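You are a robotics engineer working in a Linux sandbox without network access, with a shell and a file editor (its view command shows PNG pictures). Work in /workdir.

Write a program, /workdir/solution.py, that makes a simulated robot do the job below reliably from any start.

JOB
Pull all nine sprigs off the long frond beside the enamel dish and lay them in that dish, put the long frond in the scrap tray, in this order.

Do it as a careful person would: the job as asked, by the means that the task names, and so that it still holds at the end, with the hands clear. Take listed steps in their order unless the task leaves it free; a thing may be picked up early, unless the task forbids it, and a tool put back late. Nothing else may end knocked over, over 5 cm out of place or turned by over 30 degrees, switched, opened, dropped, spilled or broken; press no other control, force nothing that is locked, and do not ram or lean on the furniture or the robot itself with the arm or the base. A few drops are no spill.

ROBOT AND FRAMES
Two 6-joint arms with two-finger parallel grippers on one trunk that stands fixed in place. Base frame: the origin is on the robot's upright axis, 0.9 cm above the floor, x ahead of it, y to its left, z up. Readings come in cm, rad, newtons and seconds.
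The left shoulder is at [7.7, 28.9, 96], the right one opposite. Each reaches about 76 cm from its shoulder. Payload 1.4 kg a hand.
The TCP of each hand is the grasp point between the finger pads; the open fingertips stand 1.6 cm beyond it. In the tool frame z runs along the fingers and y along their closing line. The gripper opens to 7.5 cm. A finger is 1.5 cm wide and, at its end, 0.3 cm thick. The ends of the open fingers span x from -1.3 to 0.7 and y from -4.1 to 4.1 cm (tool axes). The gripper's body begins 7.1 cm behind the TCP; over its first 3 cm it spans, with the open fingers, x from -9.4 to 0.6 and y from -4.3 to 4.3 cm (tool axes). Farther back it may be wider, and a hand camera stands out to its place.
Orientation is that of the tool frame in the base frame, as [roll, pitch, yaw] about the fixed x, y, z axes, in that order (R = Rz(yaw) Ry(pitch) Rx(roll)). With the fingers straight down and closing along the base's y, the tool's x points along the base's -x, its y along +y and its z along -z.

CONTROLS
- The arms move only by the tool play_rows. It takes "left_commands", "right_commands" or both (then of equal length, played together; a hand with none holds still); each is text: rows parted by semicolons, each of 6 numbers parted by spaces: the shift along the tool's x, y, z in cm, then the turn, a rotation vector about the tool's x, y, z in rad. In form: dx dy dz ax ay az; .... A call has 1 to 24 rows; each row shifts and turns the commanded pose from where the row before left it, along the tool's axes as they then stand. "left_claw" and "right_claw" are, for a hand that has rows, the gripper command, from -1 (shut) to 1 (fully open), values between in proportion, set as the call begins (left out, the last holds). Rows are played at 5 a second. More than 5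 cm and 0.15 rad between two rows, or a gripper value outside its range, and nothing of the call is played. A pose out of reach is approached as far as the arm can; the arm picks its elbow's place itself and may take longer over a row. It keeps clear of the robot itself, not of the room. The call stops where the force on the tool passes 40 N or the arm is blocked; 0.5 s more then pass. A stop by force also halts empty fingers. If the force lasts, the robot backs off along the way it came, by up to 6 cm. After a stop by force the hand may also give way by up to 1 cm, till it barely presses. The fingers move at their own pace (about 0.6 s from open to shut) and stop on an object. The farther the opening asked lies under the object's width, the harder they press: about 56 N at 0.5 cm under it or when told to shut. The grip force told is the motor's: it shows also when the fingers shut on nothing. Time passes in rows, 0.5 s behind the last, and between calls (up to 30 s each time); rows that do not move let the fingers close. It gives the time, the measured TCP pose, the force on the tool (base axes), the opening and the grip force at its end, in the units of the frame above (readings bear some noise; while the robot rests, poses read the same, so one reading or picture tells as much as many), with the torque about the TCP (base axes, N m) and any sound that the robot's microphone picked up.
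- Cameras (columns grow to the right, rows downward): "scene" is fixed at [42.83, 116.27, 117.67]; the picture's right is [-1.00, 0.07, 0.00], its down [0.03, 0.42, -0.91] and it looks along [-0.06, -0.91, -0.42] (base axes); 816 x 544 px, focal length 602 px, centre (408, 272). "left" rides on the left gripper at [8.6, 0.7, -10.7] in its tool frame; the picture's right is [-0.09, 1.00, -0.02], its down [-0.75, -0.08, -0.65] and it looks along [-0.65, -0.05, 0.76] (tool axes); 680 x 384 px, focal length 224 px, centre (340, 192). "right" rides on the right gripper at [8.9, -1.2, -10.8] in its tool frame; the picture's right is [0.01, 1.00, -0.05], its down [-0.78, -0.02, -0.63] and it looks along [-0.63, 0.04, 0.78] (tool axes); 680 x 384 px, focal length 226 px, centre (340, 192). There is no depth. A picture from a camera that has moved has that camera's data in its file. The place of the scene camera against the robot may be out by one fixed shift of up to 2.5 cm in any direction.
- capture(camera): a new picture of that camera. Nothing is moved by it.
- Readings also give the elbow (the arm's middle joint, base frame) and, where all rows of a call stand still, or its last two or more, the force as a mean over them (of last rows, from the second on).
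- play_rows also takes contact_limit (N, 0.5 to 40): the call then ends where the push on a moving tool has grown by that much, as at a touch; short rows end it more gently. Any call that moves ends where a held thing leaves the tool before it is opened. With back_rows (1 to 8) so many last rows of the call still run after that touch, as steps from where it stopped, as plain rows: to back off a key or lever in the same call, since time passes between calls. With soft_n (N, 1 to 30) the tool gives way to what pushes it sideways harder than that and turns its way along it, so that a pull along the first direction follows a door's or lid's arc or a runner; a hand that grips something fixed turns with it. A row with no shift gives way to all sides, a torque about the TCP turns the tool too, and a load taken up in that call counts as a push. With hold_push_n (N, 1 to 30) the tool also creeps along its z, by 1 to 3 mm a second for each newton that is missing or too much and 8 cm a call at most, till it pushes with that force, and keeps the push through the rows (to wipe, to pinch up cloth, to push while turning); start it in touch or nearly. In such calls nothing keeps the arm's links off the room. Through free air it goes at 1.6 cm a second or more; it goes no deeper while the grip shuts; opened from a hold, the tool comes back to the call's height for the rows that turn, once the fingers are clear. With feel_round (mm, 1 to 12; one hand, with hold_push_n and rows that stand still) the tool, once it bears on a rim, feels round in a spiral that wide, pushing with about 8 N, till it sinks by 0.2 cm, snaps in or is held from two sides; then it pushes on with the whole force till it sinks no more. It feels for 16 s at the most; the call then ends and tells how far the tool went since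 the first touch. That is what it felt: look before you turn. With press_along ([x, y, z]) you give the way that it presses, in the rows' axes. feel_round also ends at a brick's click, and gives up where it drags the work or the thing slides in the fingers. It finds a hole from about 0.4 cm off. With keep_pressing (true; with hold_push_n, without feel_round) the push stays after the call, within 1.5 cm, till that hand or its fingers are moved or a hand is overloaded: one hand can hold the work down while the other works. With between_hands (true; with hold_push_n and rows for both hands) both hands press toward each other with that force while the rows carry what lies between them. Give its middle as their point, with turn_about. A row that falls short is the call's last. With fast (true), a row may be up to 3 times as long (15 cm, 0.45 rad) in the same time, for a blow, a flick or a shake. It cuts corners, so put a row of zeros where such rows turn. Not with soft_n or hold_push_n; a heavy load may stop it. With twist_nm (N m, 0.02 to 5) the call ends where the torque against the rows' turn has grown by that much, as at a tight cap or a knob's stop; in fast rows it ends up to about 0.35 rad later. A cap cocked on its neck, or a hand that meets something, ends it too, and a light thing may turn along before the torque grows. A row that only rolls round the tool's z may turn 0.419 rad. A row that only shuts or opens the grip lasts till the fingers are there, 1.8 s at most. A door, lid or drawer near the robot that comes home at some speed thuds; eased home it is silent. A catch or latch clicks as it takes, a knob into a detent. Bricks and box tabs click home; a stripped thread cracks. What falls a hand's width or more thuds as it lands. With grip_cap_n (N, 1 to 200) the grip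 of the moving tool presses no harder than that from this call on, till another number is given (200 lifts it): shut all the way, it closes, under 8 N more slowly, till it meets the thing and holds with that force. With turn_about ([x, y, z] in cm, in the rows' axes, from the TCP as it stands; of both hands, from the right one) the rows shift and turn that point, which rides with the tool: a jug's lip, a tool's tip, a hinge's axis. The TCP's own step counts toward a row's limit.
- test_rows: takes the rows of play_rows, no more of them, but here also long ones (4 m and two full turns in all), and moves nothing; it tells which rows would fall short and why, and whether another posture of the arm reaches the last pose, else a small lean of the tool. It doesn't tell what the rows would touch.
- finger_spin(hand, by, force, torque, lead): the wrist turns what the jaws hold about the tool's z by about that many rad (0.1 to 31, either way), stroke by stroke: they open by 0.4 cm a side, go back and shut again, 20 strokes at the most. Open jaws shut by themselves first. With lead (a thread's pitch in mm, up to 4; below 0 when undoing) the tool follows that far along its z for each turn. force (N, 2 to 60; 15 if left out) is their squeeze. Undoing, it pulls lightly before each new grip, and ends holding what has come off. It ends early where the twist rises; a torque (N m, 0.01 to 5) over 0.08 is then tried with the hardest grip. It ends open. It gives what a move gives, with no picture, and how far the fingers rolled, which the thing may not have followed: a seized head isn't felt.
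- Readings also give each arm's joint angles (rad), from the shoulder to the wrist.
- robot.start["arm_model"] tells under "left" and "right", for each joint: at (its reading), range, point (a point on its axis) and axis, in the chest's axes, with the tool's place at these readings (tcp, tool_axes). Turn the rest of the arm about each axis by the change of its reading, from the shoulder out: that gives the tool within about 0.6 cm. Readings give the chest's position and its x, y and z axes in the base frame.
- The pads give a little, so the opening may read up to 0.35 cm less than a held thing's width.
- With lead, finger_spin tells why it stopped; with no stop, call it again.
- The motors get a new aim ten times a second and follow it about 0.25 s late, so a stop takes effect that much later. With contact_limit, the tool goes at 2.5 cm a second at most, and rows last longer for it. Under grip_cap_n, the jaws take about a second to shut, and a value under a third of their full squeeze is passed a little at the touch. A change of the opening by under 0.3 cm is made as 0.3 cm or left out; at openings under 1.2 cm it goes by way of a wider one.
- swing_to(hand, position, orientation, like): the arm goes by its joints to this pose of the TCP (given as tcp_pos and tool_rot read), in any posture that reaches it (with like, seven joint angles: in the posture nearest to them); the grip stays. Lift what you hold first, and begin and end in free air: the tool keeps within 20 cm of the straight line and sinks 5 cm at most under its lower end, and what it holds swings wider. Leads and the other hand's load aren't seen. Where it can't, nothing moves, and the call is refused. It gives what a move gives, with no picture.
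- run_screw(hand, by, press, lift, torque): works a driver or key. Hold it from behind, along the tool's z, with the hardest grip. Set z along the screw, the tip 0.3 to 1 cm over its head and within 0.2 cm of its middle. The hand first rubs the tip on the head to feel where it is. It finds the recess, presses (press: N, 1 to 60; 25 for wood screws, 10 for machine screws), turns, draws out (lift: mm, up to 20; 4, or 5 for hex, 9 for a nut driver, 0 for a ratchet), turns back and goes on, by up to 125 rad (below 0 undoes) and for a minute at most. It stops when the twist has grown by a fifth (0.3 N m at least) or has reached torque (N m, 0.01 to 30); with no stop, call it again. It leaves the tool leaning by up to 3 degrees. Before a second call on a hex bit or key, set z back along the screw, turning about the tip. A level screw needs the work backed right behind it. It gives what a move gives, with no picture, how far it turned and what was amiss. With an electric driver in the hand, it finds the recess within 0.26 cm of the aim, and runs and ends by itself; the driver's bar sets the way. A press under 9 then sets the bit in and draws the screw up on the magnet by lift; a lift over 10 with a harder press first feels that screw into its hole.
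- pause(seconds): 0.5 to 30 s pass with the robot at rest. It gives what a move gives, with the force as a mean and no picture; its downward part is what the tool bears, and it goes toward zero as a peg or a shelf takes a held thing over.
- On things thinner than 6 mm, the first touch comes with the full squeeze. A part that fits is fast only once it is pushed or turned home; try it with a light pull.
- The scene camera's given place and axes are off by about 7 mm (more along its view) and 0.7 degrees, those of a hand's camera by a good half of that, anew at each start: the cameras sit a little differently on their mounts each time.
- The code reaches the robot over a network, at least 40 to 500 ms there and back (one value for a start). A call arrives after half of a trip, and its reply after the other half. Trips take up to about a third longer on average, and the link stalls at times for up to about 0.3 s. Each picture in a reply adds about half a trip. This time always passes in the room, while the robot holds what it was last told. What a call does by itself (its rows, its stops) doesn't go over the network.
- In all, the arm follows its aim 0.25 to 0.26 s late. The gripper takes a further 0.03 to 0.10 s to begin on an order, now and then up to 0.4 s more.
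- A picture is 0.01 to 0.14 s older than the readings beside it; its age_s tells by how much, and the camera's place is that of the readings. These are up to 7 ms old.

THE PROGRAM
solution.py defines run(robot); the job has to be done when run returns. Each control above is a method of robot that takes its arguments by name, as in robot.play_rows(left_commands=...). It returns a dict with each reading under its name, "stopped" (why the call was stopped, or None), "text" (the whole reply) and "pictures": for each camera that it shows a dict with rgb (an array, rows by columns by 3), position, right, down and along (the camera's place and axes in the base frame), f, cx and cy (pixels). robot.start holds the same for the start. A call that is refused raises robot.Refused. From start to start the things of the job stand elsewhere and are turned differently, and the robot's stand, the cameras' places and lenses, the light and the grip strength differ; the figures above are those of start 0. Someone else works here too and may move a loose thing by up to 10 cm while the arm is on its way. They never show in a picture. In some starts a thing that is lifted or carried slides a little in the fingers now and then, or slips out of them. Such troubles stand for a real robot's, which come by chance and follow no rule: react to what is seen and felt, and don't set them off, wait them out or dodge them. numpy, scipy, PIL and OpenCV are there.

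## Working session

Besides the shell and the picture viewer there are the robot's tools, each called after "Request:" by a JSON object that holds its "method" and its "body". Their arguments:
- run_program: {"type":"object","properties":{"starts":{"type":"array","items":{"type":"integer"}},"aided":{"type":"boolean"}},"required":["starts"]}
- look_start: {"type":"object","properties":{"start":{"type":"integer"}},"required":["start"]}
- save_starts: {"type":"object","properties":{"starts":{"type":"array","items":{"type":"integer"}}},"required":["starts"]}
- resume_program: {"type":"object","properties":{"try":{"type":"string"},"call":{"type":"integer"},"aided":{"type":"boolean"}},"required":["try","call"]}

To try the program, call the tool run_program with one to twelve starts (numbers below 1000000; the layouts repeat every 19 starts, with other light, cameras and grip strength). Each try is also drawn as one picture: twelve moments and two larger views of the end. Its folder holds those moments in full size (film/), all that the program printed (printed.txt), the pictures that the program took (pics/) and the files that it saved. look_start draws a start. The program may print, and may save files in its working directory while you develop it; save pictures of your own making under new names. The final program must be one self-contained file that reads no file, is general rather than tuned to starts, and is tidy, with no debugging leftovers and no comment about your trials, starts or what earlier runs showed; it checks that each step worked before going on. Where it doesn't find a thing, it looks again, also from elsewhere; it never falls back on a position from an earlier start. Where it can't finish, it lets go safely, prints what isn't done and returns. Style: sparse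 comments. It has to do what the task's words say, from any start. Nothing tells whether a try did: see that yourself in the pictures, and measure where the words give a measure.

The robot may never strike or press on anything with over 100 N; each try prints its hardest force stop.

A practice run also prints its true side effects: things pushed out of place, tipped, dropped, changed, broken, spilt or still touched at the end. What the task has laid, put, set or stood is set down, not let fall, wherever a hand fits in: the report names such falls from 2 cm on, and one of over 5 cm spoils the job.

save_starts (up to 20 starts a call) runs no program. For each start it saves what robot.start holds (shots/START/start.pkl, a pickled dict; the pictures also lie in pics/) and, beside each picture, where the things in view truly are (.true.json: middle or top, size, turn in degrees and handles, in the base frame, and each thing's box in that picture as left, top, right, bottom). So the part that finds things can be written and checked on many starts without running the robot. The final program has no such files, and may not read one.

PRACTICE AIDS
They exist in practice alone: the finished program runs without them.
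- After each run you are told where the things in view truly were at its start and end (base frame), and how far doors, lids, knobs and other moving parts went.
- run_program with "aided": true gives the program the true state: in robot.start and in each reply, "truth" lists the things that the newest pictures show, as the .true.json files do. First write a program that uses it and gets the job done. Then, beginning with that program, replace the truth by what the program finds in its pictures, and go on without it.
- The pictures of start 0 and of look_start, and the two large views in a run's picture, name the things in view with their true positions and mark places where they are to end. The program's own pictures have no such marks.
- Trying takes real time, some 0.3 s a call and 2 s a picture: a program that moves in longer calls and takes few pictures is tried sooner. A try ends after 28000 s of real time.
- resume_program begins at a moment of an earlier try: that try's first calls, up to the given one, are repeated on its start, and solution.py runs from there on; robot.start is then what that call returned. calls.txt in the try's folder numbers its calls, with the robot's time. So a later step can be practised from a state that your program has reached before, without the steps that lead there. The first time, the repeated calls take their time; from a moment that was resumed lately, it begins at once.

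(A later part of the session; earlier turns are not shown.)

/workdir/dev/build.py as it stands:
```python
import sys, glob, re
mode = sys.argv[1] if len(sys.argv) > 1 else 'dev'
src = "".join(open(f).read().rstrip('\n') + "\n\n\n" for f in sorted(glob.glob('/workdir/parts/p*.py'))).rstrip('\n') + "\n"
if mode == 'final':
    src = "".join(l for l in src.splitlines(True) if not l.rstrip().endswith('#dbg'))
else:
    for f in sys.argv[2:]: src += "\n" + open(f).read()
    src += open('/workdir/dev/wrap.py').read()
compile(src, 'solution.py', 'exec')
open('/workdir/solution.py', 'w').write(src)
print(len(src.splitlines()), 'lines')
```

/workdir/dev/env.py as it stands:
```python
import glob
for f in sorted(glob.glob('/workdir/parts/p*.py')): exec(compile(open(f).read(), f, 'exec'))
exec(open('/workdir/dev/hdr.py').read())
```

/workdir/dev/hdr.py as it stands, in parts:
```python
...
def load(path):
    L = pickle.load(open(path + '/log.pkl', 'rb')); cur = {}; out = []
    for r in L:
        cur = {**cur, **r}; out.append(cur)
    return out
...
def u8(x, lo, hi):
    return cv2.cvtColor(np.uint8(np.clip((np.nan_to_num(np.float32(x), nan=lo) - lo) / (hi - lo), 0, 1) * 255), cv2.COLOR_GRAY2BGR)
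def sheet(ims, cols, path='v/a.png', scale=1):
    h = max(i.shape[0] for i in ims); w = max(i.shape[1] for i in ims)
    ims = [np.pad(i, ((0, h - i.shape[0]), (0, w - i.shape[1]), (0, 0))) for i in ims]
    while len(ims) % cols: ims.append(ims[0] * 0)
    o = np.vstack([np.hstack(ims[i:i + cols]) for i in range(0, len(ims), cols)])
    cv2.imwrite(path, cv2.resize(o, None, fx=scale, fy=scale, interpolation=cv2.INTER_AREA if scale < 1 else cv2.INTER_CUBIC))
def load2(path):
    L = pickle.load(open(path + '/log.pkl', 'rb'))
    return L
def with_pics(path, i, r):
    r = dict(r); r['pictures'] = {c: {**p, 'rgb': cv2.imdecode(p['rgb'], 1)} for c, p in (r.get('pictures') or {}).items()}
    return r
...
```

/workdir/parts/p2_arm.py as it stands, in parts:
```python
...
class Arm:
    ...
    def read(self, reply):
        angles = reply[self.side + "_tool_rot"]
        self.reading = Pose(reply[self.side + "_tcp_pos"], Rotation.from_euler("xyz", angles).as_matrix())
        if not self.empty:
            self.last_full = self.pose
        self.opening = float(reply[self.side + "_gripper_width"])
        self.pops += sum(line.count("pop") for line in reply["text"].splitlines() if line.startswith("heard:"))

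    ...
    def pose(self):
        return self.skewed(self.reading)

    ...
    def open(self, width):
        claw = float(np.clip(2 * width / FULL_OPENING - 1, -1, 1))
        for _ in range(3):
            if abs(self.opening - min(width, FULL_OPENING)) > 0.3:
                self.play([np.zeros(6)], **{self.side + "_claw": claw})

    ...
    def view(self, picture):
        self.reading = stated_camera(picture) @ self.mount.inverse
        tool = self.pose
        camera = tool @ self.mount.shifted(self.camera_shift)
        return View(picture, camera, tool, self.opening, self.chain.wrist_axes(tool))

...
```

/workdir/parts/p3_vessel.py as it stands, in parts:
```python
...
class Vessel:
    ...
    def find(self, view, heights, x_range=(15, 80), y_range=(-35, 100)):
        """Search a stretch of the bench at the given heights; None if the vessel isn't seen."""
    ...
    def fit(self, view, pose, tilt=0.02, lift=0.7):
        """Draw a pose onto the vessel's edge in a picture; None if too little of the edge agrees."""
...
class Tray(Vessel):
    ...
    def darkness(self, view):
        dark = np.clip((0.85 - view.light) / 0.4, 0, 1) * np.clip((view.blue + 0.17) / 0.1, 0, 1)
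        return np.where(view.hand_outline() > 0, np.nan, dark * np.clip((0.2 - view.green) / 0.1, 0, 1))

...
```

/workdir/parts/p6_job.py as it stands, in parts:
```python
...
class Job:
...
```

```bash
cd /workdir; ls runs | tail -20; grep -v -e leafiness -e 'sight 0.[89]' runs/022*/notes.txt | cut -c1-220; cat dev/mock.py | head -120
```

```text
013_start10
013_start16
013_start2
013_start3
013_start9
014_start45
014_start49
014_start51
014_start57
015_start64
015_start68
015_start70
015_start76
016_start64
017_start64
018_start64
019_start64
020_start64
021_start64
022_start64
[1 258s] sprig 4 cap 1.5 4.18/1.4 F [-0.3  0.4  0. ] T [ 0.07 -0.02 -0.02] L [ 0.02  0.14 -0.21] R [-0.01 -0.03  0.01] 107.0 0 107.0 0 
[2 259s] hold 4.18/1.4 F [-0.7  0.7  0. ] T [ 0.04  0.   -0.02] L [ 0.02  0.14 -0.21] R [-0.01 -0.03  0.01] 107.0 0 107.0 0 
[4 261s] lift 0.12 4.18/1.9 F [-0.7  0.3  0.2] T [-0.01  0.03 -0.01] L [ 0.02  0.17 -0.13] R [-0.01 -0.02  0.02] 107.0 0 107.0 0 
[6 264s] lift 0.25 4.18/0.9 F [-1.   0.3  0.3] T [-0.01  0.02 -0.04] L [-0.    0.26  0.11] R [0.   0.03 0.07] 107.0 1 107.0 1 
[7 264s]      HEARD play_rows heard: pop
[8 266s] lift 0.38 4.18/1.2 F [-0.2  0.2  0. ] T [0.02 0.01 0.01] L [0.01 0.18 1.09] R [0.01 0.05 0.08] 107.0 1 107.0 1 
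[9 267s] away 4.18/0.9 F [-0.2 -0.4  0.2] T [-0.05 -0.03  0.03] L [ 2.09 -0.23  2.67] R [0.01 0.05 0.08] 107.0 1 107.0 1 
[10 270s]      SHORT right [-2.79  2.69 -0.38] 0.11
[11 271s]      SHORT right [-2.78  2.81 -0.43] -0.08
[12 272s]      SHORT right [-2.63  2.78 -0.38] -0.09
[12 272s]   LAY [3.45 4.68 0.72] 60.68 -0.97
[19 279s]    release [ 0.01  0.16 -0.16] 4.18
[22 284s]      SHORT left [-1.41  0.66  0.01] 0.15
[23 284s] MEET left [3] cost 1.26 at [-1.5   3.    4.25] 99.51 tips [16.85  3.98 -0.35] -112.5 [-0.25  0.  ] w 4.64 6.88
[26 294s]      SHORT right [-2.92  2.73 -0.01] 0.29
[27 295s]      SHORT right [-3.05  2.99 -0.06] 0.33
[28 296s]      SHORT right [-3.03  2.99 -0.04] 0.33
[30 297s]    line_up 3.0 [ 0.12 -0.34 -0.32] [1.  0.6 7.6]
[35 302s]    line_up 0.0 [-0.14  0.14 -0.08] [1.4 0.  7.6]
[36 306s]      FORCE left 4.12 16.9
[36 306s] sprig 3 cap 1.5 4.12/16.9 F [ 0.2  0.4 -0. ] T [0.12 0.06 0.03] L [ 0.13  0.05 -0.16] R [0.01 0.02 0.  ] 101.0 1 101.0 1 
[37 308s] hold 3.57/5.4 F [ 0.3  0.4 -0.1] T [ 0.   -0.02 -0.04] L [ 0.13  0.05 -0.16] R [-0.    0.02 -0.01] 101.0 1 101.0 1 
[39 311s] pull 0.12 3.57/5.5 F [ 1.7 -0.6  0.1] T [-0.04  0.    0.03] L [ 0.32 -0.01 -0.06] R [ 0.16 -0.01  0.05] 101.0 1 101.0 1 
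[40 312s]      HEARD play_rows heard: pop
[41 313s] pull 0.25 3.57/5.2 F [0.6 0.2 0.2] T [-0.01  0.02 -0.04] L [ 1.59 -0.14 -0.18] R [ 0.43 -0.07  0.11] 101.0 3 102.0 1 
[42 314s] away 3.57/5.9 F [ 0.7 -0.4 -0.4] T [ 0.   -0.01 -0.02] L [ 3.98 -0.48  0.69] R [ 0.43 -0.07  0.11] 101.0 4 102.0 1 
[43 318s]      SHORT right [-2.82  2.7  -0.34] 0.17
[44 319s]      SHORT right [-2.74  2.92 -0.31] 0.04
[45 320s]      SHORT right [-2.79  2.79 -0.32] 0.04
[45 320s]   LAY [ 3.09 -4.38  0.72] -102.02 -0.97
[51 328s]      SHORT left [ 0.93 -0.93 -0.23] 0.47
[53 331s]      SHORT left [ 1.05 -1.13  0.13] 0.47
[53 331s]    release [ 0.37 -0.36 -0.11] 3.57
[55 334s]      SHORT left [ 0.77 -1.06 -0.32] 0.48
[56 337s]      SHORT left [-1.53  0.35 -0.37] 0.15
[57 337s] MEET left [2] cost 2.29 at [-6.   -3.    4.25] 99.51 tips [16.71 -3.42 -0.35] -75.0 [-0.39  0.  ] w 5.15 6.83
[58 341s]      SHORT left [-0.71 -1.1   0.27] 0.71
[60 346s]      SHORT right [-3.17  2.64  0.16] 0.37
[61 347s]      SHORT right [-3.1   2.87  0.03] 0.41
[62 348s]      SHORT right [-3.12  2.86 -0.05] 0.41
[65 350s]    line_up 3.0 [ 0.44 -0.54 -0.34] [ 1.4 -0.4  7.1]
[71 356s]    line_up 0.0 [-0.   -0.01  0.03] [ 2.3 -0.1  6.9]
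[72 360s] sprig 2 cap 1.5 4.68/2.4 F [-0.4 -0.3 -0.1] T [-0.    0.03 -0.02] L [-0.02  0.08 -0.08] R [-0.01 -0.02  0.  ] 101.0 0 101.0 0 
[73 362s] hold 4.66/2.4 F [-1.  -0.8 -0. ] T [-0.03 -0.   -0.04] L [-0.02  0.08 -0.08] R [-0.01 -0.02  0.  ] 101.0 0 101.0 0 
[75 364s] lift 0.12 4.66/2.2 F [-0.6 -0.   0.2] T [-0.03 -0.    0.  ] L [-0.06  0.16  0.06] R [-0.03 -0.03  0.03] 101.0 0 101.0 0 
[76 365s]      HEARD play_rows heard: pop
[77 366s] lift 0.25 4.66/2.1 F [-0.2  0.1  0.1] T [0. 0. 0.] L [-0.03  0.22  0.6 ] R [-0.02  0.05  0.1 ] 101.0 1 101.0 0 
[78 367s] away 4.66/1.4 F [0.5 0.  0.4] T [ 0.01 -0.03  0.04] L [ 2.02 -0.4   2.47] R [-0.02  0.05  0.1 ] 101.0 1 101.0 0 
[78 367s] cpu 8.56
# logic-level mock: true perception, kinematic grasping, clearance checks
exec(open('/workdir/dev/t12.py').read())
import traceback,functools
STATE={};VERB=[False]
def truth_error(*a,**k): return ''
def note(*a):
    if VERB[0] or str(a[0]).split()[0] in('SETBACK','FAILED','ATTACHED','STRAY'): print('   ',W.step,*a)
    if a[0]=='==': W.step=a[1];W.steps.append(a[1])
class World:
    class Refused(Exception): pass
    def __init__(s,n,faults):
        s.start=pickle.load(open(f'shots/{n}/start.pkl','rb'));s.start.setdefault('text','')
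        l,r,s.site,fr=layout(n);s.arm={'left':l,'right':r};s.pose={k:a.reading for k,a in s.arm.items()};s.w={'left':7.5,'right':7.5}
        s.frond=fr;s.z=fr.p[2];s.holds={};s.loose={};s.carry={};s.t=0;s.calls=0;s.pics=0;s.step='';s.steps=[];s.seen={};s.faults=faults;s.rng=np.random.default_rng(n)
    att=property(lambda s:[i for i in range(9) if i not in s.loose])
    def flag(s,what,v,lim):
        k=(s.step,what)
        if v<lim: s.seen[k]=min(s.seen.get(k,9),round(float(v),2))
    def drop(s):
        p=s.site.resting_pose(s.frond);s.frond=p
    def check(s,side):
        P=s.pose[side];H=HandShape(s.w[side]);o='left' if side=='right' else 'right';HO=HandShape(s.w[o])
        s.flag('reach '+side,s.arm[side].chain.slack(P.p,P.R),-.02)
        s.flag('hands',min(H.distance(P,s.pose[o](HO.points)),HO.distance(s.pose[o],P(H.points))),2)
        s.flag('bench '+side,P(H.points)[:,2].min()-s.z,-.5)
        rims=np.vstack([v.pose(v.edge) for v in(s.site.dish,s.site.tray)]);s.flag('rim '+side,min(H.distance(P,rims),np.linalg.norm(rims-P(FINGERTIP),axis=1).min()),.3)
        pts=s.frond(F.outline(s.att)[::8]+.5*UP)
        for name,q in (('bowl '+side,P(H.points)),('bowl frond',pts)):
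            a,b,c=s.site.strip.inverse(q).T;s.flag(name,np.where((a>-25)&(c<14),b+np.interp(c,(4,9),(14,11)),9).min(),-.5)
        for k in s.pose:
            if k not in s.holds: 
                h=HandShape(s.w[k]);h.low,h.high=h.low[2:],h.high[2:];s.flag('frond-'+k,h.distance(s.pose[k],pts),1.2)
        if s.holds: s.flag('frond-rim',np.linalg.norm(pts[:,None]-rims,axis=2).min(),1.2)
    def play_rows(s,grip_cap_n=None,**kw):
        side='left' if 'left_commands' in kw else 'right';text='';stop=None;s.calls+=1;s.t+=.7
        for f in list(s.faults):
            if f(s,side): s.faults.remove(f)
        for row in np.array([r.split() for r in kw[side+'_commands'].split(';')],float):
            assert np.linalg.norm(row[:3])<=5 and np.linalg.norm(row[3:])<=.15,row
            s.cmd=getattr(s,'cmd',dict(s.pose));P=s.cmd[side]=s.cmd[side]@Pose(row[:3],rot(row[3:]));s.t+=.2
            low=P([[-1.3,0,1.6],[.7,0,1.6]])[:,2].min();floor=s.z+.4*any(v.edge_distance(v.pose.inverse(P.p))<0 for v in(s.site.dish,s.site.tray))
            P=s.pose[side]=P.shifted(max(floor-low,0)*UP)
            if side in s.holds:
                if len(s.holds)>1: s.flag('tug',-np.abs(row).max(),-.01)
                s.frond=P@s.holds[side]
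            if side in s.carry:
                i,h=s.carry[side]
                if i not in s.loose and row.any(): text='heard: pop'
                if row.any(): s.loose[i]=P@h
            s.check(side)
        if side+'_claw' in kw:
            w=(kw[side+'_claw']+1)*3.75;P=s.pose[side];tip=s.frond.inverse(P(FINGERTIP))
            if w>0:
                s.w[side]=w
                if s.holds.pop(side,None) and not s.holds: s.flag('fall',s.z-s.frond(STEM_MIDDLE)[2],-2.4);s.drop()
                if side in s.carry: s.let(side)
            elif side not in s.holds and side not in s.carry:
                s.w[side]=0
                d=[np.linalg.norm(s.loose.get(i,s.frond)(F.leaves[i].mean(0))-P(FINGERTIP)) for i in range(9)];i=int(np.argmin(d))
                if abs(tip[1])<1 and -2.5<tip[2]<1 and 0<tip[0]<33: s.holds[side]=P.inverse@s.frond;s.w[side]=.45
                elif d[i]<2.8: s.carry[side]=(i,P.inverse@s.loose.get(i,s.frond));s.w[side]=3.8
        out={'stopped':stop,'text':text}
        for k,P in s.pose.items(): out.update({k+'_tcp_pos':P.p,k+'_tool_rot':Rotation.from_matrix(P.R).as_euler('xyz'),k+'_gripper_width':s.w[k]})
        return out
    def let(s,side):
        i,_=s.carry.pop(side)
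        if i in s.loose: s.loose[i]=Pose.level(lifted(s.loose[i].p[:2],s.z),s.loose[i].yaw)
    def capture(s,camera): s.pics+=1;return {'pictures':{camera:None}}
class MView:
    leaf=None
    def __init__(s,arm): s.tool=arm.pose;s.camera=arm.pose@arm.mount;s.wrist_axes=np.eye(3)
    def unhidden(s,x): return x
    def sample(s,image,grid):
        from scipy.spatial import cKDTree
        if not W.loose: return np.zeros(grid.shape[:2])
        P=np.vstack([p(F.leaves[i]) for i,p in W.loose.items()]);return np.float32(cKDTree(P[:,:2]).query(grid[...,:2],distance_upper_bound=.1)[0]<.1)
Arm.view=lambda s,p:MView(s);Arm.calibrate=lambda s,v:v
true_of=lambda v:(W.site.dish if isinstance(v,Dish) else W.site.tray).pose
Vessel.find=lambda s,*a:true_of(s);Vessel.fit=lambda s,*a:true_of(s);Dish.mark_clutter=lambda *a:None
def spot_frond(view,near,sprigs,yaw=None): note('spot',near,W.frond(STEM_MIDDLE));return W.frond if np.linalg.norm(W.frond(STEM_MIDDLE)-near)<20 else None
def _init(s,v,r): s.leaves,s.hulls,s.skew,s.pose=F.leaves,F.hulls,np.zeros(3),W.frond
Frond.__init__=_init;Frond.last=[np.zeros(6)]
Frond.track=lambda s,v,pose,*a:(W.frond,1.) if np.linalg.norm(pose(STEM_MIDDLE)-W.frond(STEM_MIDDLE))<3 else (pose,.3)
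Frond.leafiness=lambda s,v,p,i:.7*(i not in W.loose)
def when(step,count,calls,act):
    st={'n':0}
    def f(s,side):
        if s.step==step and s.steps.count(step)==count:
            st['n']+=1
            if st['n']>calls: act(s);return True
    return f
def slip(s):
    for k in s.holds: s.w[k]=0
    s.holds.clear();s.drop()
def slip_sprig(s):
    for k in list(s.carry): s.let(k);s.w[k]=0
def nudge(what,d):
    def act(s):
        if what=='frond': s.frond=s.frond.shifted(lifted(d))
        else: getattr(s.site,what).pose=getattr(s.site,what).pose.shifted(lifted(d))
    return act
def shed(i):
    def act(s): s.loose[i]=Pose.level(lifted(s.frond.p[:2],s.z),s.frond.yaw)
    return act
FAULTS=dict(none=lambda:[],nudge=lambda:[when('pick_up_frond',1,1,nudge('frond',[-5,-4])),when('lay',1,3,nudge('dish',[-4,4])),when('scrap_stem',1,3,nudge('tray',[2,9]))],
  slip=lambda:[when('pluck',1,1,slip),when('pluck',9,7,slip),when('lay',3,1,slip_sprig),when('scrap_stem',1,3,slip)],
  shed=lambda:[when('pluck',1,0,shed(1)),when('pluck',1,1,shed(8)),when('take_stem_over',1,0,slip)])
args=sys.argv[1:];VERB[0]='-v' in args
for n in [int(a) for a in args[1:] if a!='-v']:
    W=World(n,FAULTS[args[0]]());t0=time.time()
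    try: run(W)
    except Exception: traceback.print_exc()
    D=W.site.dish;T=W.site.tray
    print(n,'in dish',sum(D.edge_distance(D.pose.inverse(p(F.leaves[i]))).max()<0 for i,p in W.loose.items()),'stem',T.edge_distance(T.pose.inverse(W.frond([[0,0,0],[33,0,0]]))).max().round(1),'regrips',W.steps.count('take_butt_back'),f"{W.t:.0f}s {W.calls} calls {W.pics} pics cpu {time.time()-t0:.0f}",*[f"{a}/{b}:{v}" for (a,b),v in W.seen.items()],flush=True)
```

```bash
cd /workdir; cat dev/t16.py; python3 dev/t16.py 015_start64 015_start68 015_start70 015_start76 2>&1 | cut -c1-200 | head -60
```

```text
exec(open('/workdir/dev/env.py').read())
for run in sys.argv[1:]:
    L=load2(run); print(run)
    i=0
    while i<len(L):
        c=L[i].get('call',('',{}))[1]
        if c.get('grip_cap_n',99)<6 and 'left_claw' in c:
            j=i-1
            while 'left_gripper_width' not in L[j]: j-=1
            s=f"{i} cap{c['grip_cap_n']} w0 {L[j]['left_gripper_width']}:"
            t0=L[i]['t']
            while i<len(L):
                r=L[i]; c=r['call'][1]
                if c.get('left_claw',-1)>-1: break
                if 'left_gripper_width' in r: s+=f" {'G' if 'left_claw' in c else ''}{r['left_gripper_width']}/{r['left_gripper_force']}"+('P' if 'pop' in r['text'] else '')
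                i+=1
            print(s[:210])
        i+=1
    print('full force', max(r.get('right_gripper_force',0) for r in L))
Traceback (most recent call last):
  File "/workdir/dev/t16.py", line 3, in <module>
    L=load2(run); print(run)
  File "<string>", line 26, in load2
FileNotFoundError: [Errno 2] No such file or directory: '015_start64/log.pkl'
```

```bash
cd /workdir; cat > dev/t18.py <<'E'
exec(open('/workdir/dev/env.py').read())
for run in sys.argv[1:]:
    L=load2(run); print(run)
    i=0
    while i<len(L):
        c=L[i].get('call',('',{}))[1]
        if c.get('grip_cap_n',99)<6 and 'left_claw' in c:
            j=i-1
            while 'left_gripper_width' not in L[j]: j-=1
            s=f"{i} cap{c['grip_cap_n']} rows {c['left_commands'].count(';')+1} w0 {L[j]['left_gripper_width']} travel {L[j]['left_gripper_width']-L[i]['left_gripper_width']:.2f} dt {L[i]['t']-L[j]['t']:.1f}:"
            n=0
            while i<len(L) and n<6:
                r=L[i]; c=r['call'][1]
                if c.get('left_claw',-1)>-1: break
                if 'left_gripper_width' in r: s+=f" {'G' if 'left_claw' in c else ''}{r['left_gripper_width']}/{r['left_gripper_force']}"+('P' if 'pop' in r['text'] else ''); n+=1
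                i+=1
            print(s[:210])
        i+=1
E
python3 dev/t18.py runs/015_start64 runs/015_start68 runs/015_start70 runs/015_start76 2>&1 | cut -c1-200 | head -60
```

```text
runs/015_start64
69 cap2.5 rows 2 w0 6.91 travel 3.05 dt 3.9: G3.86/2.6 G3.86/2.4 3.86/3.0 3.72/2.8P 3.72/3.1 3.72/2.6
92 cap2.5 rows 2 w0 6.03 travel 1.96 dt 3.6: G4.07/3.7 G4.07/4.0 4.05/3.1 4.07/4.8 4.09/5.3 4.2/3.8P
118 cap2.5 rows 2 w0 5.9 travel 2.48 dt 4.1: G3.42/1.6 G3.42/1.5 3.04/18.1 0.0/23.6P
137 cap2.5 rows 2 w0 6.89 travel 2.73 dt 3.8: G4.16/2.2 G4.14/1.9 4.14/1.9 4.14/2.0P 4.14/1.9 4.14/1.2
165 cap2.5 rows 2 w0 6.53 travel 2.75 dt 4.5: G3.78/16.6 G3.25/17.4 G3.32/7.3 3.34/6.3 3.38/6.3 3.42/6.6
194 cap2.5 rows 2 w0 6.91 travel 2.73 dt 3.7: G4.18/2.4 G4.18/2.4 4.16/1.5P 4.16/2.2 4.16/2.2 4.16/2.3
220 cap2.5 rows 2 w0 6.87 travel 2.25 dt 3.6: G4.62/1.5 G4.62/1.6 4.6/2.0P 4.6/1.1 4.6/1.8 4.6/1.1
279 cap2.5 rows 2 w0 7.48 travel 2.76 dt 3.8: G4.72/2.1 G4.75/2.3 4.72/1.9P 4.72/1.9 4.72/1.5 4.72/1.6
307 cap2.5 rows 2 w0 7.33 travel 2.69 dt 4.1: G4.64/2.1 G4.66/1.3 4.41/15.6P 3.8/20.3 3.8/7.4 3.8/7.4
runs/015_start68
68 cap2.5 rows 2 w0 6.6 travel 2.71 dt 2.9: G3.89/2.8 G3.86/1.9 3.86/2.2 3.73/2.7P 3.73/3.0 3.73/3.4
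93 cap2.5 rows 2 w0 6.44 travel 2.05 dt 2.8: G4.39/5.2 G4.32/2.1 4.32/1.3P 4.32/2.0 4.32/1.6 4.32/1.2
118 cap2.5 rows 2 w0 6.01 travel 2.74 dt 4.3: G3.27/13.3 G3.17/4.5 3.17/4.2P 3.17/4.5 3.17/4.6 3.17/4.5
145 cap2.5 rows 2 w0 6.86 travel 2.37 dt 3.2: G4.49/2.6 G3.99/0.5 G3.93/4.7 3.96/3.6P 3.96/4.2 3.96/4.0
172 cap2.5 rows 2 w0 6.37 travel 2.31 dt 4.0: G4.06/14.4 G3.86/5.5 G3.86/5.1 3.86/5.3P 3.86/5.5 3.86/5.9
240 cap2.5 rows 2 w0 6.83 travel 2.80 dt 3.7: G4.03/3.9 G4.03/3.3 4.03/2.2P 4.03/2.9 4.03/2.8 4.03/2.3
268 cap2.5 rows 2 w0 6.83 travel 2.24 dt 3.0: G4.59/3.5 G4.55/1.5 4.55/1.5P 4.55/1.6 4.55/2.0 4.55/1.8
296 cap2.5 rows 2 w0 7.26 travel 2.71 dt 3.5: G4.55/2.7 G4.52/1.2 4.52/1.6P 4.52/2.0 4.52/1.6 4.52/1.9
325 cap2.5 rows 2 w0 7.49 travel 2.37 dt 3.2: G5.12/4.7 G5.05/1.6 4.03/0.0P 2.51/0.0 0.0/27.4 0.0/27.1
runs/015_start70
77 cap2.5 rows 2 w0 6.51 travel 2.73 dt 3.3: G3.78/4.4 G3.74/3.2 3.74/3.4 3.74/2.2P 3.74/3.1 3.74/3.2
127 cap2.5 rows 2 w0 6.67 travel 6.67 dt 6.0: G0.0/45.8P G0.0/46.2
149 cap2.5 rows 2 w0 6.08 travel 2.84 dt 4.7: G3.24/5.0 G3.2/3.6 3.2/3.5 2.15/0.1P 0.0/46.1 0.0/45.7
176 cap2.5 rows 2 w0 6.86 travel 2.76 dt 3.6: G4.1/2.3 G4.1/2.8 4.1/1.6P 4.1/1.8 4.1/1.5 4.1/2.1
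208 cap2.5 rows 2 w0 6.4 travel 2.42 dt 4.1: G3.98/7.9 G3.9/4.2 3.9/3.9 3.9/3.8 3.94/3.7 2.34/0.1P
242 cap2.5 rows 2 w0 6.94 travel 3.04 dt 4.4: G3.9/5.8 G3.86/4.5 3.86/3.7P 3.86/3.5 3.86/4.4 3.86/3.7
275 cap2.5 rows 2 w0 6.79 travel 2.19 dt 3.1: G4.6/1.8 G4.6/1.5 4.13/6.0P 4.13/5.4 4.13/5.1 4.13/5.4
310 cap2.5 rows 2 w0 7.22 travel 2.97 dt 3.7: G4.25/6.6 G4.17/2.4 4.17/1.5P 4.17/1.2 4.17/1.9 4.17/1.7
385 cap2.5 rows 2 w0 7.29 travel 2.84 dt 4.1: G4.45/2.5 G4.45/2.5 4.45/2.1P 4.45/2.3 4.45/2.1 4.45/2.6
runs/015_start76
77 cap2.5 rows 2 w0 6.7 travel 2.82 dt 3.3: G3.88/2.7 G3.86/2.7 3.86/2.6 3.86/2.4P 3.86/2.1 3.86/2.0
103 cap2.5 rows 2 w0 6.77 travel 2.44 dt 3.2: G4.33/3.0 G4.32/1.8 4.32/1.8P 4.32/1.3 4.32/1.6 4.32/1.8
130 cap2.5 rows 2 w0 6.9 travel 3.01 dt 3.9: G3.89/3.0 G3.88/1.9 3.88/2.2 3.49/5.2P 3.5/5.6 3.5/5.7
158 cap2.5 rows 2 w0 6.95 travel 2.80 dt 3.6: G4.15/3.7 G4.11/2.8 4.1/1.3P 4.11/1.6 4.11/1.8 4.11/1.9
```

```bash
cd /workdir; for r in runs/014_start* runs/015_start{64,68,70}; do echo "## $r"; [ -f $r/notes.txt ] && awk '/== gather/{p=1} p' $r/notes.txt | grep -e sight -e '^\[[0-9]* [0-9]*s\] tray' -e '==' -e located | head -16 | cut -c1-210; done
```

```text
## runs/014_start45
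## runs/014_start49
## runs/014_start51
## runs/014_start57
## runs/015_start64
[319 497s] == gather
[321 500s]     sight 0.91 x [ 0.26  0.86 -0.  ] [ 0.  -0.  -0.5] ERR [ 0.05 -0.81 -0.48] yaw -1.2 truetilt 1 tilt [0.2 0.3]
[327 513s]     sight 0.98 x [ 1.13  0.66 -0.  ] [ 0.   0.  -0.5] ERR [-0.5   0.66 -0.32] yaw -1.3 truetilt 1 tilt [ 0.1 -0.1]
[331 520s]     sight 0.96 x [ 1.08 -0.2  -0.  ] [-0.   0.   0.2] ERR [-0.53  1.75 -0.32] yaw -1.1 truetilt 1 tilt [ 0.1 -0.1]
[334 524s]     sight 0.96 x [ 1.06  0.03 -0.  ] [-0.   0.  -0.1] ERR [-0.73  2.79 -0.32] yaw -1.2 truetilt 1 tilt [ 0.1 -0.1]
[336 526s]     sight 0.96 x [ 1.24  0.05 -0.  ] [-0.  0.  0.] ERR [-1.    4.   -0.32] yaw -1.2 truetilt 1 tilt [ 0.1 -0.1]
[339 530s]     sight 0.96 x [ 0.44  0.03 -0.  ] [-0.   0.  -0.1] ERR [-1.08  4.43 -0.32] yaw -1.2 truetilt 1 tilt [ 0.1 -0.1]
[341 533s]     sight 0.96 x [ 0.17 -0.03 -0.  ] [-0.   0.   0.1] ERR [-1.1   4.59 -0.42] yaw -1.2 truetilt 1 tilt [ 0.1 -0.1]
[346 542s] == gather
[357 558s] == scrap_stem
[359 560s] tray ERR [-0.    1.82  0.02] yaw -0.7 truetilt 0 stem ERR [-0.17 -5.03 -0.44] yaw -0.8 truetilt 1
[367 570s] == locate_frond
[371 576s]     sight 0.96 x [ 1.19 -0.17  0.  ] [-0.   0.   0.5] ERR [ 0.68  0.79 -2.02] yaw -4.3 truetilt 6 tilt [-0. -0.]
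[371 576s]     sight 0.97 x [-0.03 -0.86  0.  ] [-0.   0.   2.9] ERR [-0.17  0.87 -0.01] yaw -1.4 truetilt 6 tilt [-6.3  0.3]
[371 576s] located ERR [-0.18  0.84 -0.01] yaw -1.4 truetilt 6 in tray frame [23.09 -1.15  3.63 -9.7  -0.13  0.  ] tray ERR [-0.38  0.98  0.32] yaw -0.6 truetilt 0
[371 576s] == pick_up_frond
## runs/015_start68
[336 466s] == gather
[338 469s]     sight 0.98 x [-0.13 -0.35 -0.  ] [-0.  -0.   0.3] ERR [ 0.65 -1.01 -0.69] yaw -0.2 truetilt 2 tilt [0.7 0.1]
[343 476s]     sight 0.97 x [ 0.6   0.92 -0.  ] [ 0.  0. -0.] ERR [-0.28 -0.34 -0.59] yaw 0.6 truetilt 2 tilt [ 0.5 -0. ]
[346 479s]     sight 0.97 x [ 0.23 -0.09 -0.  ] [-0.  0.  0.] ERR [-0.24 -0.1  -0.58] yaw 0.6 truetilt 2 tilt [ 0.5 -0. ]
[352 484s]     sight 0.95 x [ 2.24 -0.15 -0.  ] [-0.   0.   0.1] ERR [-0.52  2.12 -0.56] yaw 0.7 truetilt 2 tilt [ 0.5 -0. ]
[355 486s]     sight 0.95 x [ 0.72 -0.06 -0.  ] [-0.   0.   0.1] ERR [-0.61  2.84 -0.56] yaw 0.7 truetilt 2 tilt [ 0.5 -0. ]
[357 488s]     sight 0.95 x [ 1.64 -0.03 -0.  ] [-0.  0. -0.] ERR [-0.89  4.47 -0.54] yaw 0.7 truetilt 2 tilt [ 0.5 -0. ]
[360 490s]     sight 0.94 x [ 1.04 -0.01 -0.  ] [-0.  0. -0.] ERR [-1.07  5.48 -0.53] yaw 0.7 truetilt 2 tilt [ 0.5 -0. ]
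[363 493s]     sight 0.93 x [ 2.34  0.   -0.  ] [-0.  0. -0.] ERR [-1.5   7.78 -0.52] yaw 0.7 truetilt 2 tilt [ 0.5 -0. ]
[364 495s] == gather
[368 501s]     sight 0.82 x [-0.59 -1.08 -0.  ] [-0.   0.  -0.3] ERR [ 2.42  6.95 -0.55] yaw -0.3 truetilt 2 tilt [ 0.7 -0.1]
[368 501s] == take_stem_over
[373 509s]     sight 0.95 x [-0.06  1.36 -0.  ] [0.  0.  0.2] ERR [-0.85  7.2  -0.61] yaw 0.6 truetilt 2 tilt [ 0.3 -0. ]
[376 511s]     sight 0.95 x [ 0.35 -0.1  -0.  ] [-0.   0.  -0.1] ERR [-0.79  7.57 -0.61] yaw 0.6 truetilt 2 tilt [ 0.3 -0. ]
[380 514s]     sight 0.86 x [-1.71 -0.24 -0.  ] [-0.   0.   0.1] ERR [-0.47  5.88 -0.62] yaw 0.8 truetilt 2 tilt [ 0.3 -0. ]
[385 519s]     sight 0.94 x [ 0.88  0.21 -0.  ] [ 0.   0.  -0.1] ERR [-0.73  6.73 -0.62] yaw 0.7 truetilt 2 tilt [ 0.3 -0. ]
## runs/015_start70
[400 571s] == gather
[402 573s]     sight 0.71 x [-0.57  1.11 -0.  ] [-0. -0.  0.] ERR [-1.58 -2.21 -0.15] yaw -3.6 truetilt 2 tilt [-0.3 -0.1]
[408 584s]     sight 0.96 x [ 0.58 -1.49 -0.  ] [-0.   0.  -0.6] ERR [ 0.2  -1.65 -0.01] yaw -3.5 truetilt 2 tilt [-0.1  0.4]
[411 587s]     sight 0.94 x [ 0.33 -0.12 -0.  ] [-0.   0.   0.5] ERR [ 0.2  -1.33 -0.01] yaw -3.0 truetilt 2 tilt [-0.1  0.4]
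[417 593s]     sight 0.94 x [ 0.69  0.15 -0.  ] [-0.   0.   0.1] ERR [ 0.01 -0.64 -0.01] yaw -2.9 truetilt 2 tilt [-0.1  0.4]
[421 596s]     sight 0.93 x [ 0.44  0.1  -0.  ] [-0.   0.  -0.1] ERR [-0.09 -0.21 -0.01] yaw -3.0 truetilt 2 tilt [-0.1  0.4]
[425 600s]     sight 0.93 x [ 1.14 -0.07 -0.  ] [-0.   0.  -0.1] ERR [-0.04  0.93 -0.01] yaw -3.1 truetilt 2 tilt [-0.1  0.4]
[427 602s]     sight 0.94 x [ 0.1   0.06 -0.  ] [-0.   0.   0.1] ERR [-0.12  1.03 -0.01] yaw -3.0 truetilt 2 tilt [-0.1  0.4]
[432 611s] == gather
[443 632s] == scrap_stem
[445 634s] tray ERR [ 0.74  2.   -0.13] yaw -3.9 truetilt 0 stem ERR [-0.63 -1.65 -0.07] yaw -2.9 truetilt 4
[453 644s] == locate_frond
[457 651s]     sight 0.91 x [-0.25  0.2   0.  ] [-0.   0.  -1.3] ERR [-0.07  0.99 -0.29] yaw -5.2 truetilt 0 tilt [-0. -0.]
[457 651s]     sight 0.96 x [ 1.1  -0.49  0.  ] [-0.   0.   2.7] ERR [-0.8   0.01  1.46] yaw -2.4 truetilt 0 tilt [-5.1  0.2]
[457 651s] located ERR [-0.8   0.01 -0.06] yaw -2.4 truetilt 0 in tray frame [ 17.31   0.23   0.64 -15.68  -0.76   0.64] tray ERR [ 0.07  0.96 -0.25] yaw -4.1 truetilt 0
```

```bash
cd /workdir; awk '/== scrap_stem/{p=1} p' runs/015_start68/notes.txt | grep -v -e line_up -e leafiness | cut -c1-170 | head -50; cat dev/see.py; cat dev/env.py
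```

```text
[398 533s] == scrap_stem
[404 545s]    vessel not seen Tray (np.int64(35), np.int64(46), np.float64(0.21))
[406 548s]    vessel not seen Tray (np.int64(141), np.int64(149), np.float64(0.4))
[406 548s] SETBACK the scrap tray wasn't where it was expected
[406 548s] == scrap_stem
[410 555s]    vessel not seen Tray (np.int64(33), np.int64(44), np.float64(0.26))
[412 558s]    vessel not seen Tray (np.int64(138), np.int64(147), np.float64(0.43))
[412 558s] SETBACK the scrap tray wasn't where it was expected
[412 558s] == scrap_stem
[415 564s] tray ERR [0.15 0.97 0.01] yaw 0.5 truetilt 0 stem ERR [ 0.54 -7.45  0.3 ] yaw 4.0 truetilt 24
[419 569s]      SHORT left [0.9  0.42 1.12] 0.36
[420 570s]      SHORT left [0.9  0.41 1.19] 0.36
[421 571s]      SHORT left [0.87 0.45 1.42] 0.36
[422 572s]      SHORT left [0.87 0.45 1.67] 0.36
[423 572s]    touched True 0.88
[423 572s] stem ERR [ 0.13 -7.13  0.09] yaw 4.0 truetilt 25
[425 575s] == locate_frond
[427 579s]    spot 0.75 [54.33 75.67 75.56] -91.4
[429 582s]     sight 0.9 x [1.11 0.12 0.  ] [-0.   0.  -0.3] ERR [ 0.82  0.26 -0.43] yaw -0.7 truetilt 0 tilt [-0. -0.]
[429 582s]     sight 0.91 x [-0.06 -0.1   0.  ] [-0.   0.   0.9] ERR [0.73 0.32 0.05] yaw 0.2 truetilt 0 tilt [-0. -0.]
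[429 582s] located ERR [0.73 0.32 0.04] yaw 0.2 truetilt 0 in tray frame [ 18.21  -1.04   0.07 -14.74   0.72   0.07] tray ERR [1.53 0.38 0.33] yaw 0.2 truetilt 0
[429 582s] cpu 99.23
exec(open('/workdir/dev/env.py').read())
L,F,S,views=load_sights(sys.argv[1]);ims=[]
for c in sys.argv[2:]:
    if c=='m':
        grid,green,leafy=F.debug
        im=np.where(leafy[...,None],cv2.applyColorMap(np.uint8(grid[...,2]/2.4*255),cv2.COLORMAP_JET),u8(green,-.1,.6))
        for h in F.hulls: cv2.polylines(im,[np.int32((h-grid[0,0,:2])*14)],True,(255,255,255))
        ims.append(cv2.resize(im[::-1],(1360,748)));continue
    c=int(c)
    if c in S:
        for v in views(S[c]): ims.append(overlay(v,F,Pose(*S[c]['out']),S[c]['sprigs']))
    else: ims.append(cv2.resize(list(with_pics('',c,L[c])['pictures'].values())[0]['rgb'][...,::-1],(1360,768)))
    cv2.putText(ims[-1],str(c),(10,40),0,1.2,(255,0,255),2)
sheet([i if c=='m' or 'm' in sys.argv else i[:600] for i in ims],min(2,len(ims)),scale=.58 if len(ims)>1 else .9)
import glob
for f in sorted(glob.glob('/workdir/parts/p*.py')): exec(compile(open(f).read(), f, 'exec'))
exec(open('/workdir/dev/hdr.py').read())
```

```bash
cd /workdir; cat dev/hdr.py; python3 dev/see.py runs/015_start68 404 406 357 429
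```

```text
import pickle, time, warnings, glob, json, sys
np.set_printoptions(linewidth=200, suppress=True, precision=2)
def note(*a): print(*[np.round(x, 2) if isinstance(x, (float, np.floating)) else x for x in a])
def load(path):
    L = pickle.load(open(path + '/log.pkl', 'rb')); cur = {}; out = []
    for r in L:
        cur = {**cur, **r}; out.append(cur)
    return out
def things(r, name): return [x for x in r['truth'] if x['name'] == name]
def true_frond(r):
    f = things(r, 'long frond')[0]; a = np.radians(f['yaw'])
    return Pose.level(np.array(f['centre']) - 16.5*heading(a) - .3*UP, a)
class Fake:
    def __init__(s, start): s.start = start
def view_of(arm, r):
    arm.read({**r, 'text': ''}); return arm.view(r['pictures'][arm.side])
def u8(x, lo, hi):
    return cv2.cvtColor(np.uint8(np.clip((np.nan_to_num(np.float32(x), nan=lo) - lo) / (hi - lo), 0, 1) * 255), cv2.COLOR_GRAY2BGR)
def sheet(ims, cols, path='v/a.png', scale=1):
    h = max(i.shape[0] for i in ims); w = max(i.shape[1] for i in ims)
    ims = [np.pad(i, ((0, h - i.shape[0]), (0, w - i.shape[1]), (0, 0))) for i in ims]
    while len(ims) % cols: ims.append(ims[0] * 0)
    o = np.vstack([np.hstack(ims[i:i + cols]) for i in range(0, len(ims), cols)])
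    cv2.imwrite(path, cv2.resize(o, None, fx=scale, fy=scale, interpolation=cv2.INTER_AREA if scale < 1 else cv2.INTER_CUBIC))
def load2(path):
    L = pickle.load(open(path + '/log.pkl', 'rb'))
    return L
def with_pics(path, i, r):
    r = dict(r); r['pictures'] = {c: {**p, 'rgb': cv2.imdecode(p['rgb'], 1)} for c, p in (r.get('pictures') or {}).items()}
    return r
class Done(BaseException): pass
class Replay:
    class Refused(Exception): pass
    def __init__(s, path, upto=10**9):
        s.path = path; s.L = load2(path); s.i = 0; s.start = with_pics(path, 0, s.L[0]); s.upto = min(upto, len(s.L) - 1)
    def __getattr__(s, name):
        def call(**kw):
            if s.i >= s.upto: raise Done()
            s.i += 1
            assert s.L[s.i]['call'][0] == name, ('replay diverged', s.i)
            return with_pics(s.path, s.i, s.L[s.i])
        return call
def load_sights(path):
    L = load2(path); model, S = pickle.load(open(path + '/sights.pkl', 'rb'))
    F = Frond.__new__(Frond); F.leaves, F.hulls, F.debug = model
    def views(s):
        out = []
        for i, cam, tool, opening, clutter in s['views']:
            pic = list(with_pics(path, i, L[i])['pictures'].values())[0]
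            v = View(pic, Pose(*cam), Pose(*tool), opening, np.eye(3)); v.clutter = np.unpackbits(clutter).reshape(v.leaf.shape) > 0; out.append(v)
        return out
    return L, F, {s['call']: s for s in S}, views
def overlay(v, F, pose, sprigs, color=(0, 0, 255), k=2):
    im = cv2.resize(v.rgb[..., ::-1], None, fx=k, fy=k, interpolation=cv2.INTER_CUBIC)
    m = np.zeros(im.shape[:2], np.uint8); P = pose(F.cloud(sprigs)[0]); px = np.round((v.pixels(P) + .5) * k - .5).astype(int)
    ok = (px >= 0).all(1) & (px < m.shape[::-1]).all(1); m[px[ok, 1], px[ok, 0]] = 1
    m = cv2.morphologyEx(m, cv2.MORPH_CLOSE, np.ones((2 * k + 1,) * 2))
    im[cv2.dilate(m, disc(1)) > m] = color
    return im
```

View /workdir/v/a.png

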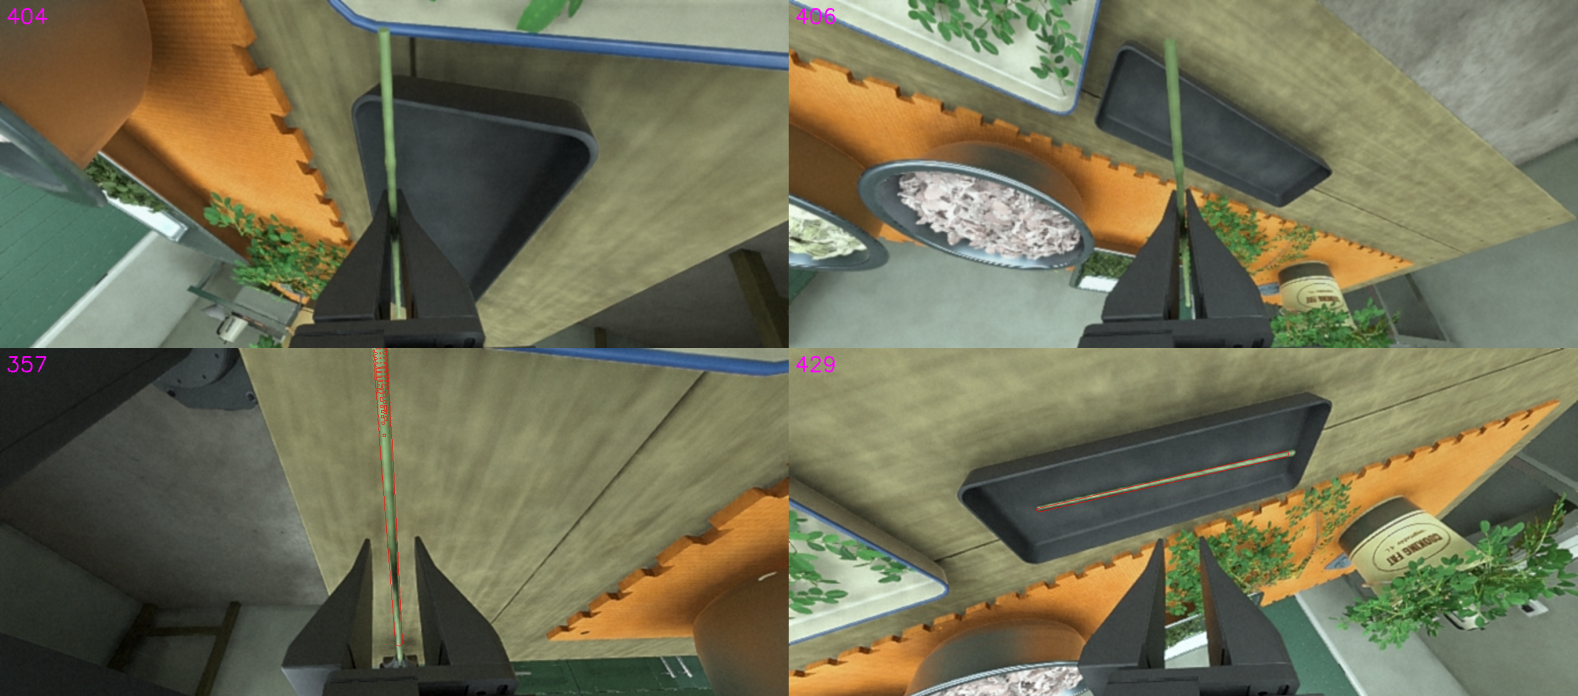

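```bash
cd /workdir; cat dev/snap.py; ls runs/015_start*/ | head -40; (python3 dev/snap.py runs/015_start68 100000 > /tmp/s68.txt 2>&1 &  python3 dev/snap.py runs/015_start76 100000 > /tmp/s76.txt 2>&1; python3 dev/snap.py runs/015_start70 100000 > /tmp/s70.txt 2>&1; wait); tail -n 2 /tmp/s68.txt /tmp/s76.txt /tmp/s70.txt | cut -c1-200
```

```text
import sys, os
H={}; exec(open('/workdir/dev/env.py').read(), H)
G={'__name__':'solution'}; exec(open('/workdir/solution.py').read(), G)
run=sys.argv[1]; G['STATE']['offline']=True
try: G['_run'](G['Logged'](H['Replay']('/workdir/runs/'+run,int(sys.argv[2]))))
except (H['Done'], AssertionError): G['SNAPS'][len(G['LOG'])-1]=G['freeze'](G['STATE']['job'])
G['pickle'].dump(G['SNAPS'],open(f'/workdir/runs/{run}/snaps.pkl','wb')); print({k:len(v)//1000 for k,v in G['SNAPS'].items()})
runs/015_start64/:
calls.txt
film
film.png
log.pkl
notes.txt
pics
printed.txt
sights.pkl
snaps.pkl
solution.py

runs/015_start68/:
calls.txt
film
film.png
log.pkl
notes.txt
pics
printed.txt
sights.pkl
solution.py

runs/015_start70/:
calls.txt
film
film.png
log.pkl
notes.txt
pics
printed.txt
sights.pkl
solution.py

runs/015_start76/:
calls.txt
film
film.png
log.pkl
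notes.txt
==> /tmp/s68.txt <==
  File "<string>", line 26, in load2
FileNotFoundError: [Errno 2] No such file or directory: '/workdir/runs/runs/015_start68/log.pkl'

==> /tmp/s76.txt <==
  File "<string>", line 26, in load2
FileNotFoundError: [Errno 2] No such file or directory: '/workdir/runs/runs/015_start76/log.pkl'

==> /tmp/s70.txt <==
  File "<string>", line 26, in load2
FileNotFoundError: [Errno 2] No such file or directory: '/workdir/runs/runs/015_start70/log.pkl'
```

```bash
cd /workdir; cp -r parts old/v2; python3 dev/build.py dev; (python3 dev/snap.py 015_start68 100000 > /tmp/s68.txt 2>&1 &  python3 dev/snap.py 015_start76 100000 > /tmp/s76.txt 2>&1; python3 dev/snap.py 015_start70 100000 > /tmp/s70.txt 2>&1; wait); tail -n 2 /tmp/s68.txt /tmp/s76.txt /tmp/s70.txt | cut -c1-300
```

```text
1662 lines
==> /tmp/s68.txt <==
{'#-8662233643128554904': 0, '#5314872425776739671': 0, '#-1208145924312366243': 0, 0: 17, 7: 19, 11: 21, '#-1870184404425669617': 0, '#1141574015503301436': 0, '#8702671867779538789': 0, '#-1802440406770323140': 2, '#8907109489733169748': 3, '#2324089112521271110': 2, '#484961818521273617': 3, '#-6

==> /tmp/s76.txt <==
{'#-3129910439113674794': 0, '#5303247931702728665': 0, '#4788931176326272813': 0, 0: 17, 7: 19, 11: 22, '#-8220786729347781344': 0, '#-4336117200023090722': 0, '#5637926554384962068': 0, '#8818648716458925365': 3, '#6797017171289127915': 3, '#-936940563476557064': 3, '#-2909077282357177663': 3, '#-

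==> /tmp/s70.txt <==
{'#-7168240209937944786': 0, '#5059798187855842542': 0, '#8159288901366840468': 0, 0: 17, 7: 19, 11: 22, '#2612900864740261642': 0, '#6205758776036575203': 0, '#8324092907799277166': 0, '#-6636074021621461776': 2, '#640964813498597605': 3, '#-3520630743527271746': 2, '#-7590656509784292138': 3, '#-7
```

```bash
cd /workdir; cat >> dev/hdr.py <<'E'
_stores = {}
def job_at(run, call):
    import io
    store = _stores.get(run) or _stores.setdefault(run, pickle.load(open(f'{run}/snaps.pkl', 'rb')))
    class U(pickle.Unpickler):
        def persistent_load(s, name): return None if name == 'robot' else store[name] if name[0] == '#' else globals()[name]
    job = Job.__new__(Job); job.__dict__ = U(io.BytesIO(store[max(k for k in store if isinstance(k, int) and k <= call)])).load()
    return job
def view_at(job, L, call):
    j = max(i for i in range(call + 1) if 'left_tcp_pos' in L[i])
    job.left.read(L[j]); job.right.read(L[j])
    (side, pic), = with_pics('', call, L[call])['pictures'].items()
    return getattr(job, side).view(pic)
def truth_at(L, call, name):
    for r in L[call::-1]:
        for t in r.get('truth') or []:
            if t['name'] == name: return t
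E
cat > /tmp/a.py <<'E'
exec(open('/workdir/dev/env.py').read())
run='runs/015_start68';L=load2(run)
ims=[]
for c in (9,11,404,406,415,429):
    job=job_at(run,max(c,12)); v=view_at(job,L,c); T=job.tray
    print(c,'known',T.pose.p,np.degrees(T.pose.yaw),truth_at(L,c,'scrap tray'))
    for name,p in (('fit',T.fit(v,T.pose)),('find',T.find(v,[T.pose.p[2]]))):
        print('  ',name,p and (p.p,np.degrees(p.yaw),np.degrees(p.R[:2,2])),T.last[:3])
    T.fit(v,T.pose);print(T.last[:3])
    im=u8(T.darkness(v),0,1)
    for e in T.last[3]: cv2.circle(im,tuple(np.int32(e)),1,(0,0,255),-1)
    ims.append(im)
sheet(ims,2)
E
python3 /tmp/a.py
```

```text
9 known [55.6  66.1  75.68] 93.13773828004842 {'name': 'scrap tray', 'top': [53.1, 65.9, 75.4], 'size': [36.6, 10.6], 'yaw': 92.0}
   fit (array([53.91, 66.34, 74.65]), np.float64(92.79147687533822), array([ 3.56, -0.13])) (np.int64(131), np.int64(135), np.float64(0.31))
   find (array([53.84, 66.29, 74.7 ]), np.float64(92.93741418082958), array([ 4.76, -0.35])) (np.int64(131), np.int64(135), np.float64(0.31))
(np.int64(131), np.int64(135), np.float64(0.42))
11 known [55.6  66.1  75.68] 93.13773828004842 {'name': 'scrap tray', 'top': [53.1, 65.9, 75.4], 'size': [36.6, 10.6], 'yaw': 92.0}
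   fit (array([53.85, 66.29, 74.69]), np.float64(93.12942107468503), array([ 3.59, -0.61])) (np.int64(127), np.int64(142), np.float64(0.38))
   find (array([53.8 , 66.28, 74.73]), np.float64(93.15630552084436), array([ 4.4, -0.6])) (np.int64(127), np.int64(142), np.float64(0.38))
(np.int64(130), np.int64(142), np.float64(0.45))
404 known [55.6  66.1  75.68] 93.13773828004842 {'name': 'scrap tray', 'top': [53.1, 65.9, 75.4], 'size': [36.6, 10.6], 'yaw': 92.0}
   fit None (np.int64(35), np.int64(46), np.float64(0.21))
   find None (np.int64(35), np.int64(46), np.float64(0.21))
(np.int64(35), np.int64(46), np.float64(0.21))
406 known [55.6  66.1  75.68] 93.13773828004842 {'name': 'scrap tray', 'top': [53.1, 65.9, 75.4], 'size': [36.6, 10.6], 'yaw': 92.0}
   fit (array([53.89, 66.67, 74.11]), np.float64(93.4167673116164), array([ 3.18, -1.04])) (np.int64(141), np.int64(149), np.float64(0.34))
   find (array([53.84, 66.66, 74.15]), np.float64(93.42841381481541), array([ 4.32, -0.98])) (np.int64(141), np.int64(149), np.float64(0.34))
(np.int64(141), np.int64(149), np.float64(0.4))
415 known [55.6  66.1  75.68] 93.13773828004842 {'name': 'scrap tray', 'top': [53.1, 65.9, 75.4], 'size': [36.6, 10.6], 'yaw': 92.0}
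   fit (array([53.22, 66.86, 75.05]), np.float64(92.4891612775765), array([0.25, 0.07])) (np.int64(37), np.int64(45), np.float64(0.32))
   find (array([53.25, 66.9 , 75.08]), np.float64(92.40190222389555), array([-2.68, -0.26])) (np.int64(37), np.int64(45), np.float64(0.32))
(np.int64(41), np.int64(46), np.float64(0.39))
429 known [55.6  66.1  75.68] 93.13773828004842 {'name': 'scrap tray', 'top': [52.7, 72.5, 75.4], 'size': [36.6, 10.6], 'yaw': 92.0}
   fit None (np.int64(138), np.int64(142), np.float64(0.37))
   find (array([53.39, 73.12, 75.05]), np.float64(92.20468434047862), array([ 2.88, -0.66])) (np.int64(138), np.int64(142), np.float64(0.37))
(np.int64(86), np.int64(143), np.float64(0.39))
```

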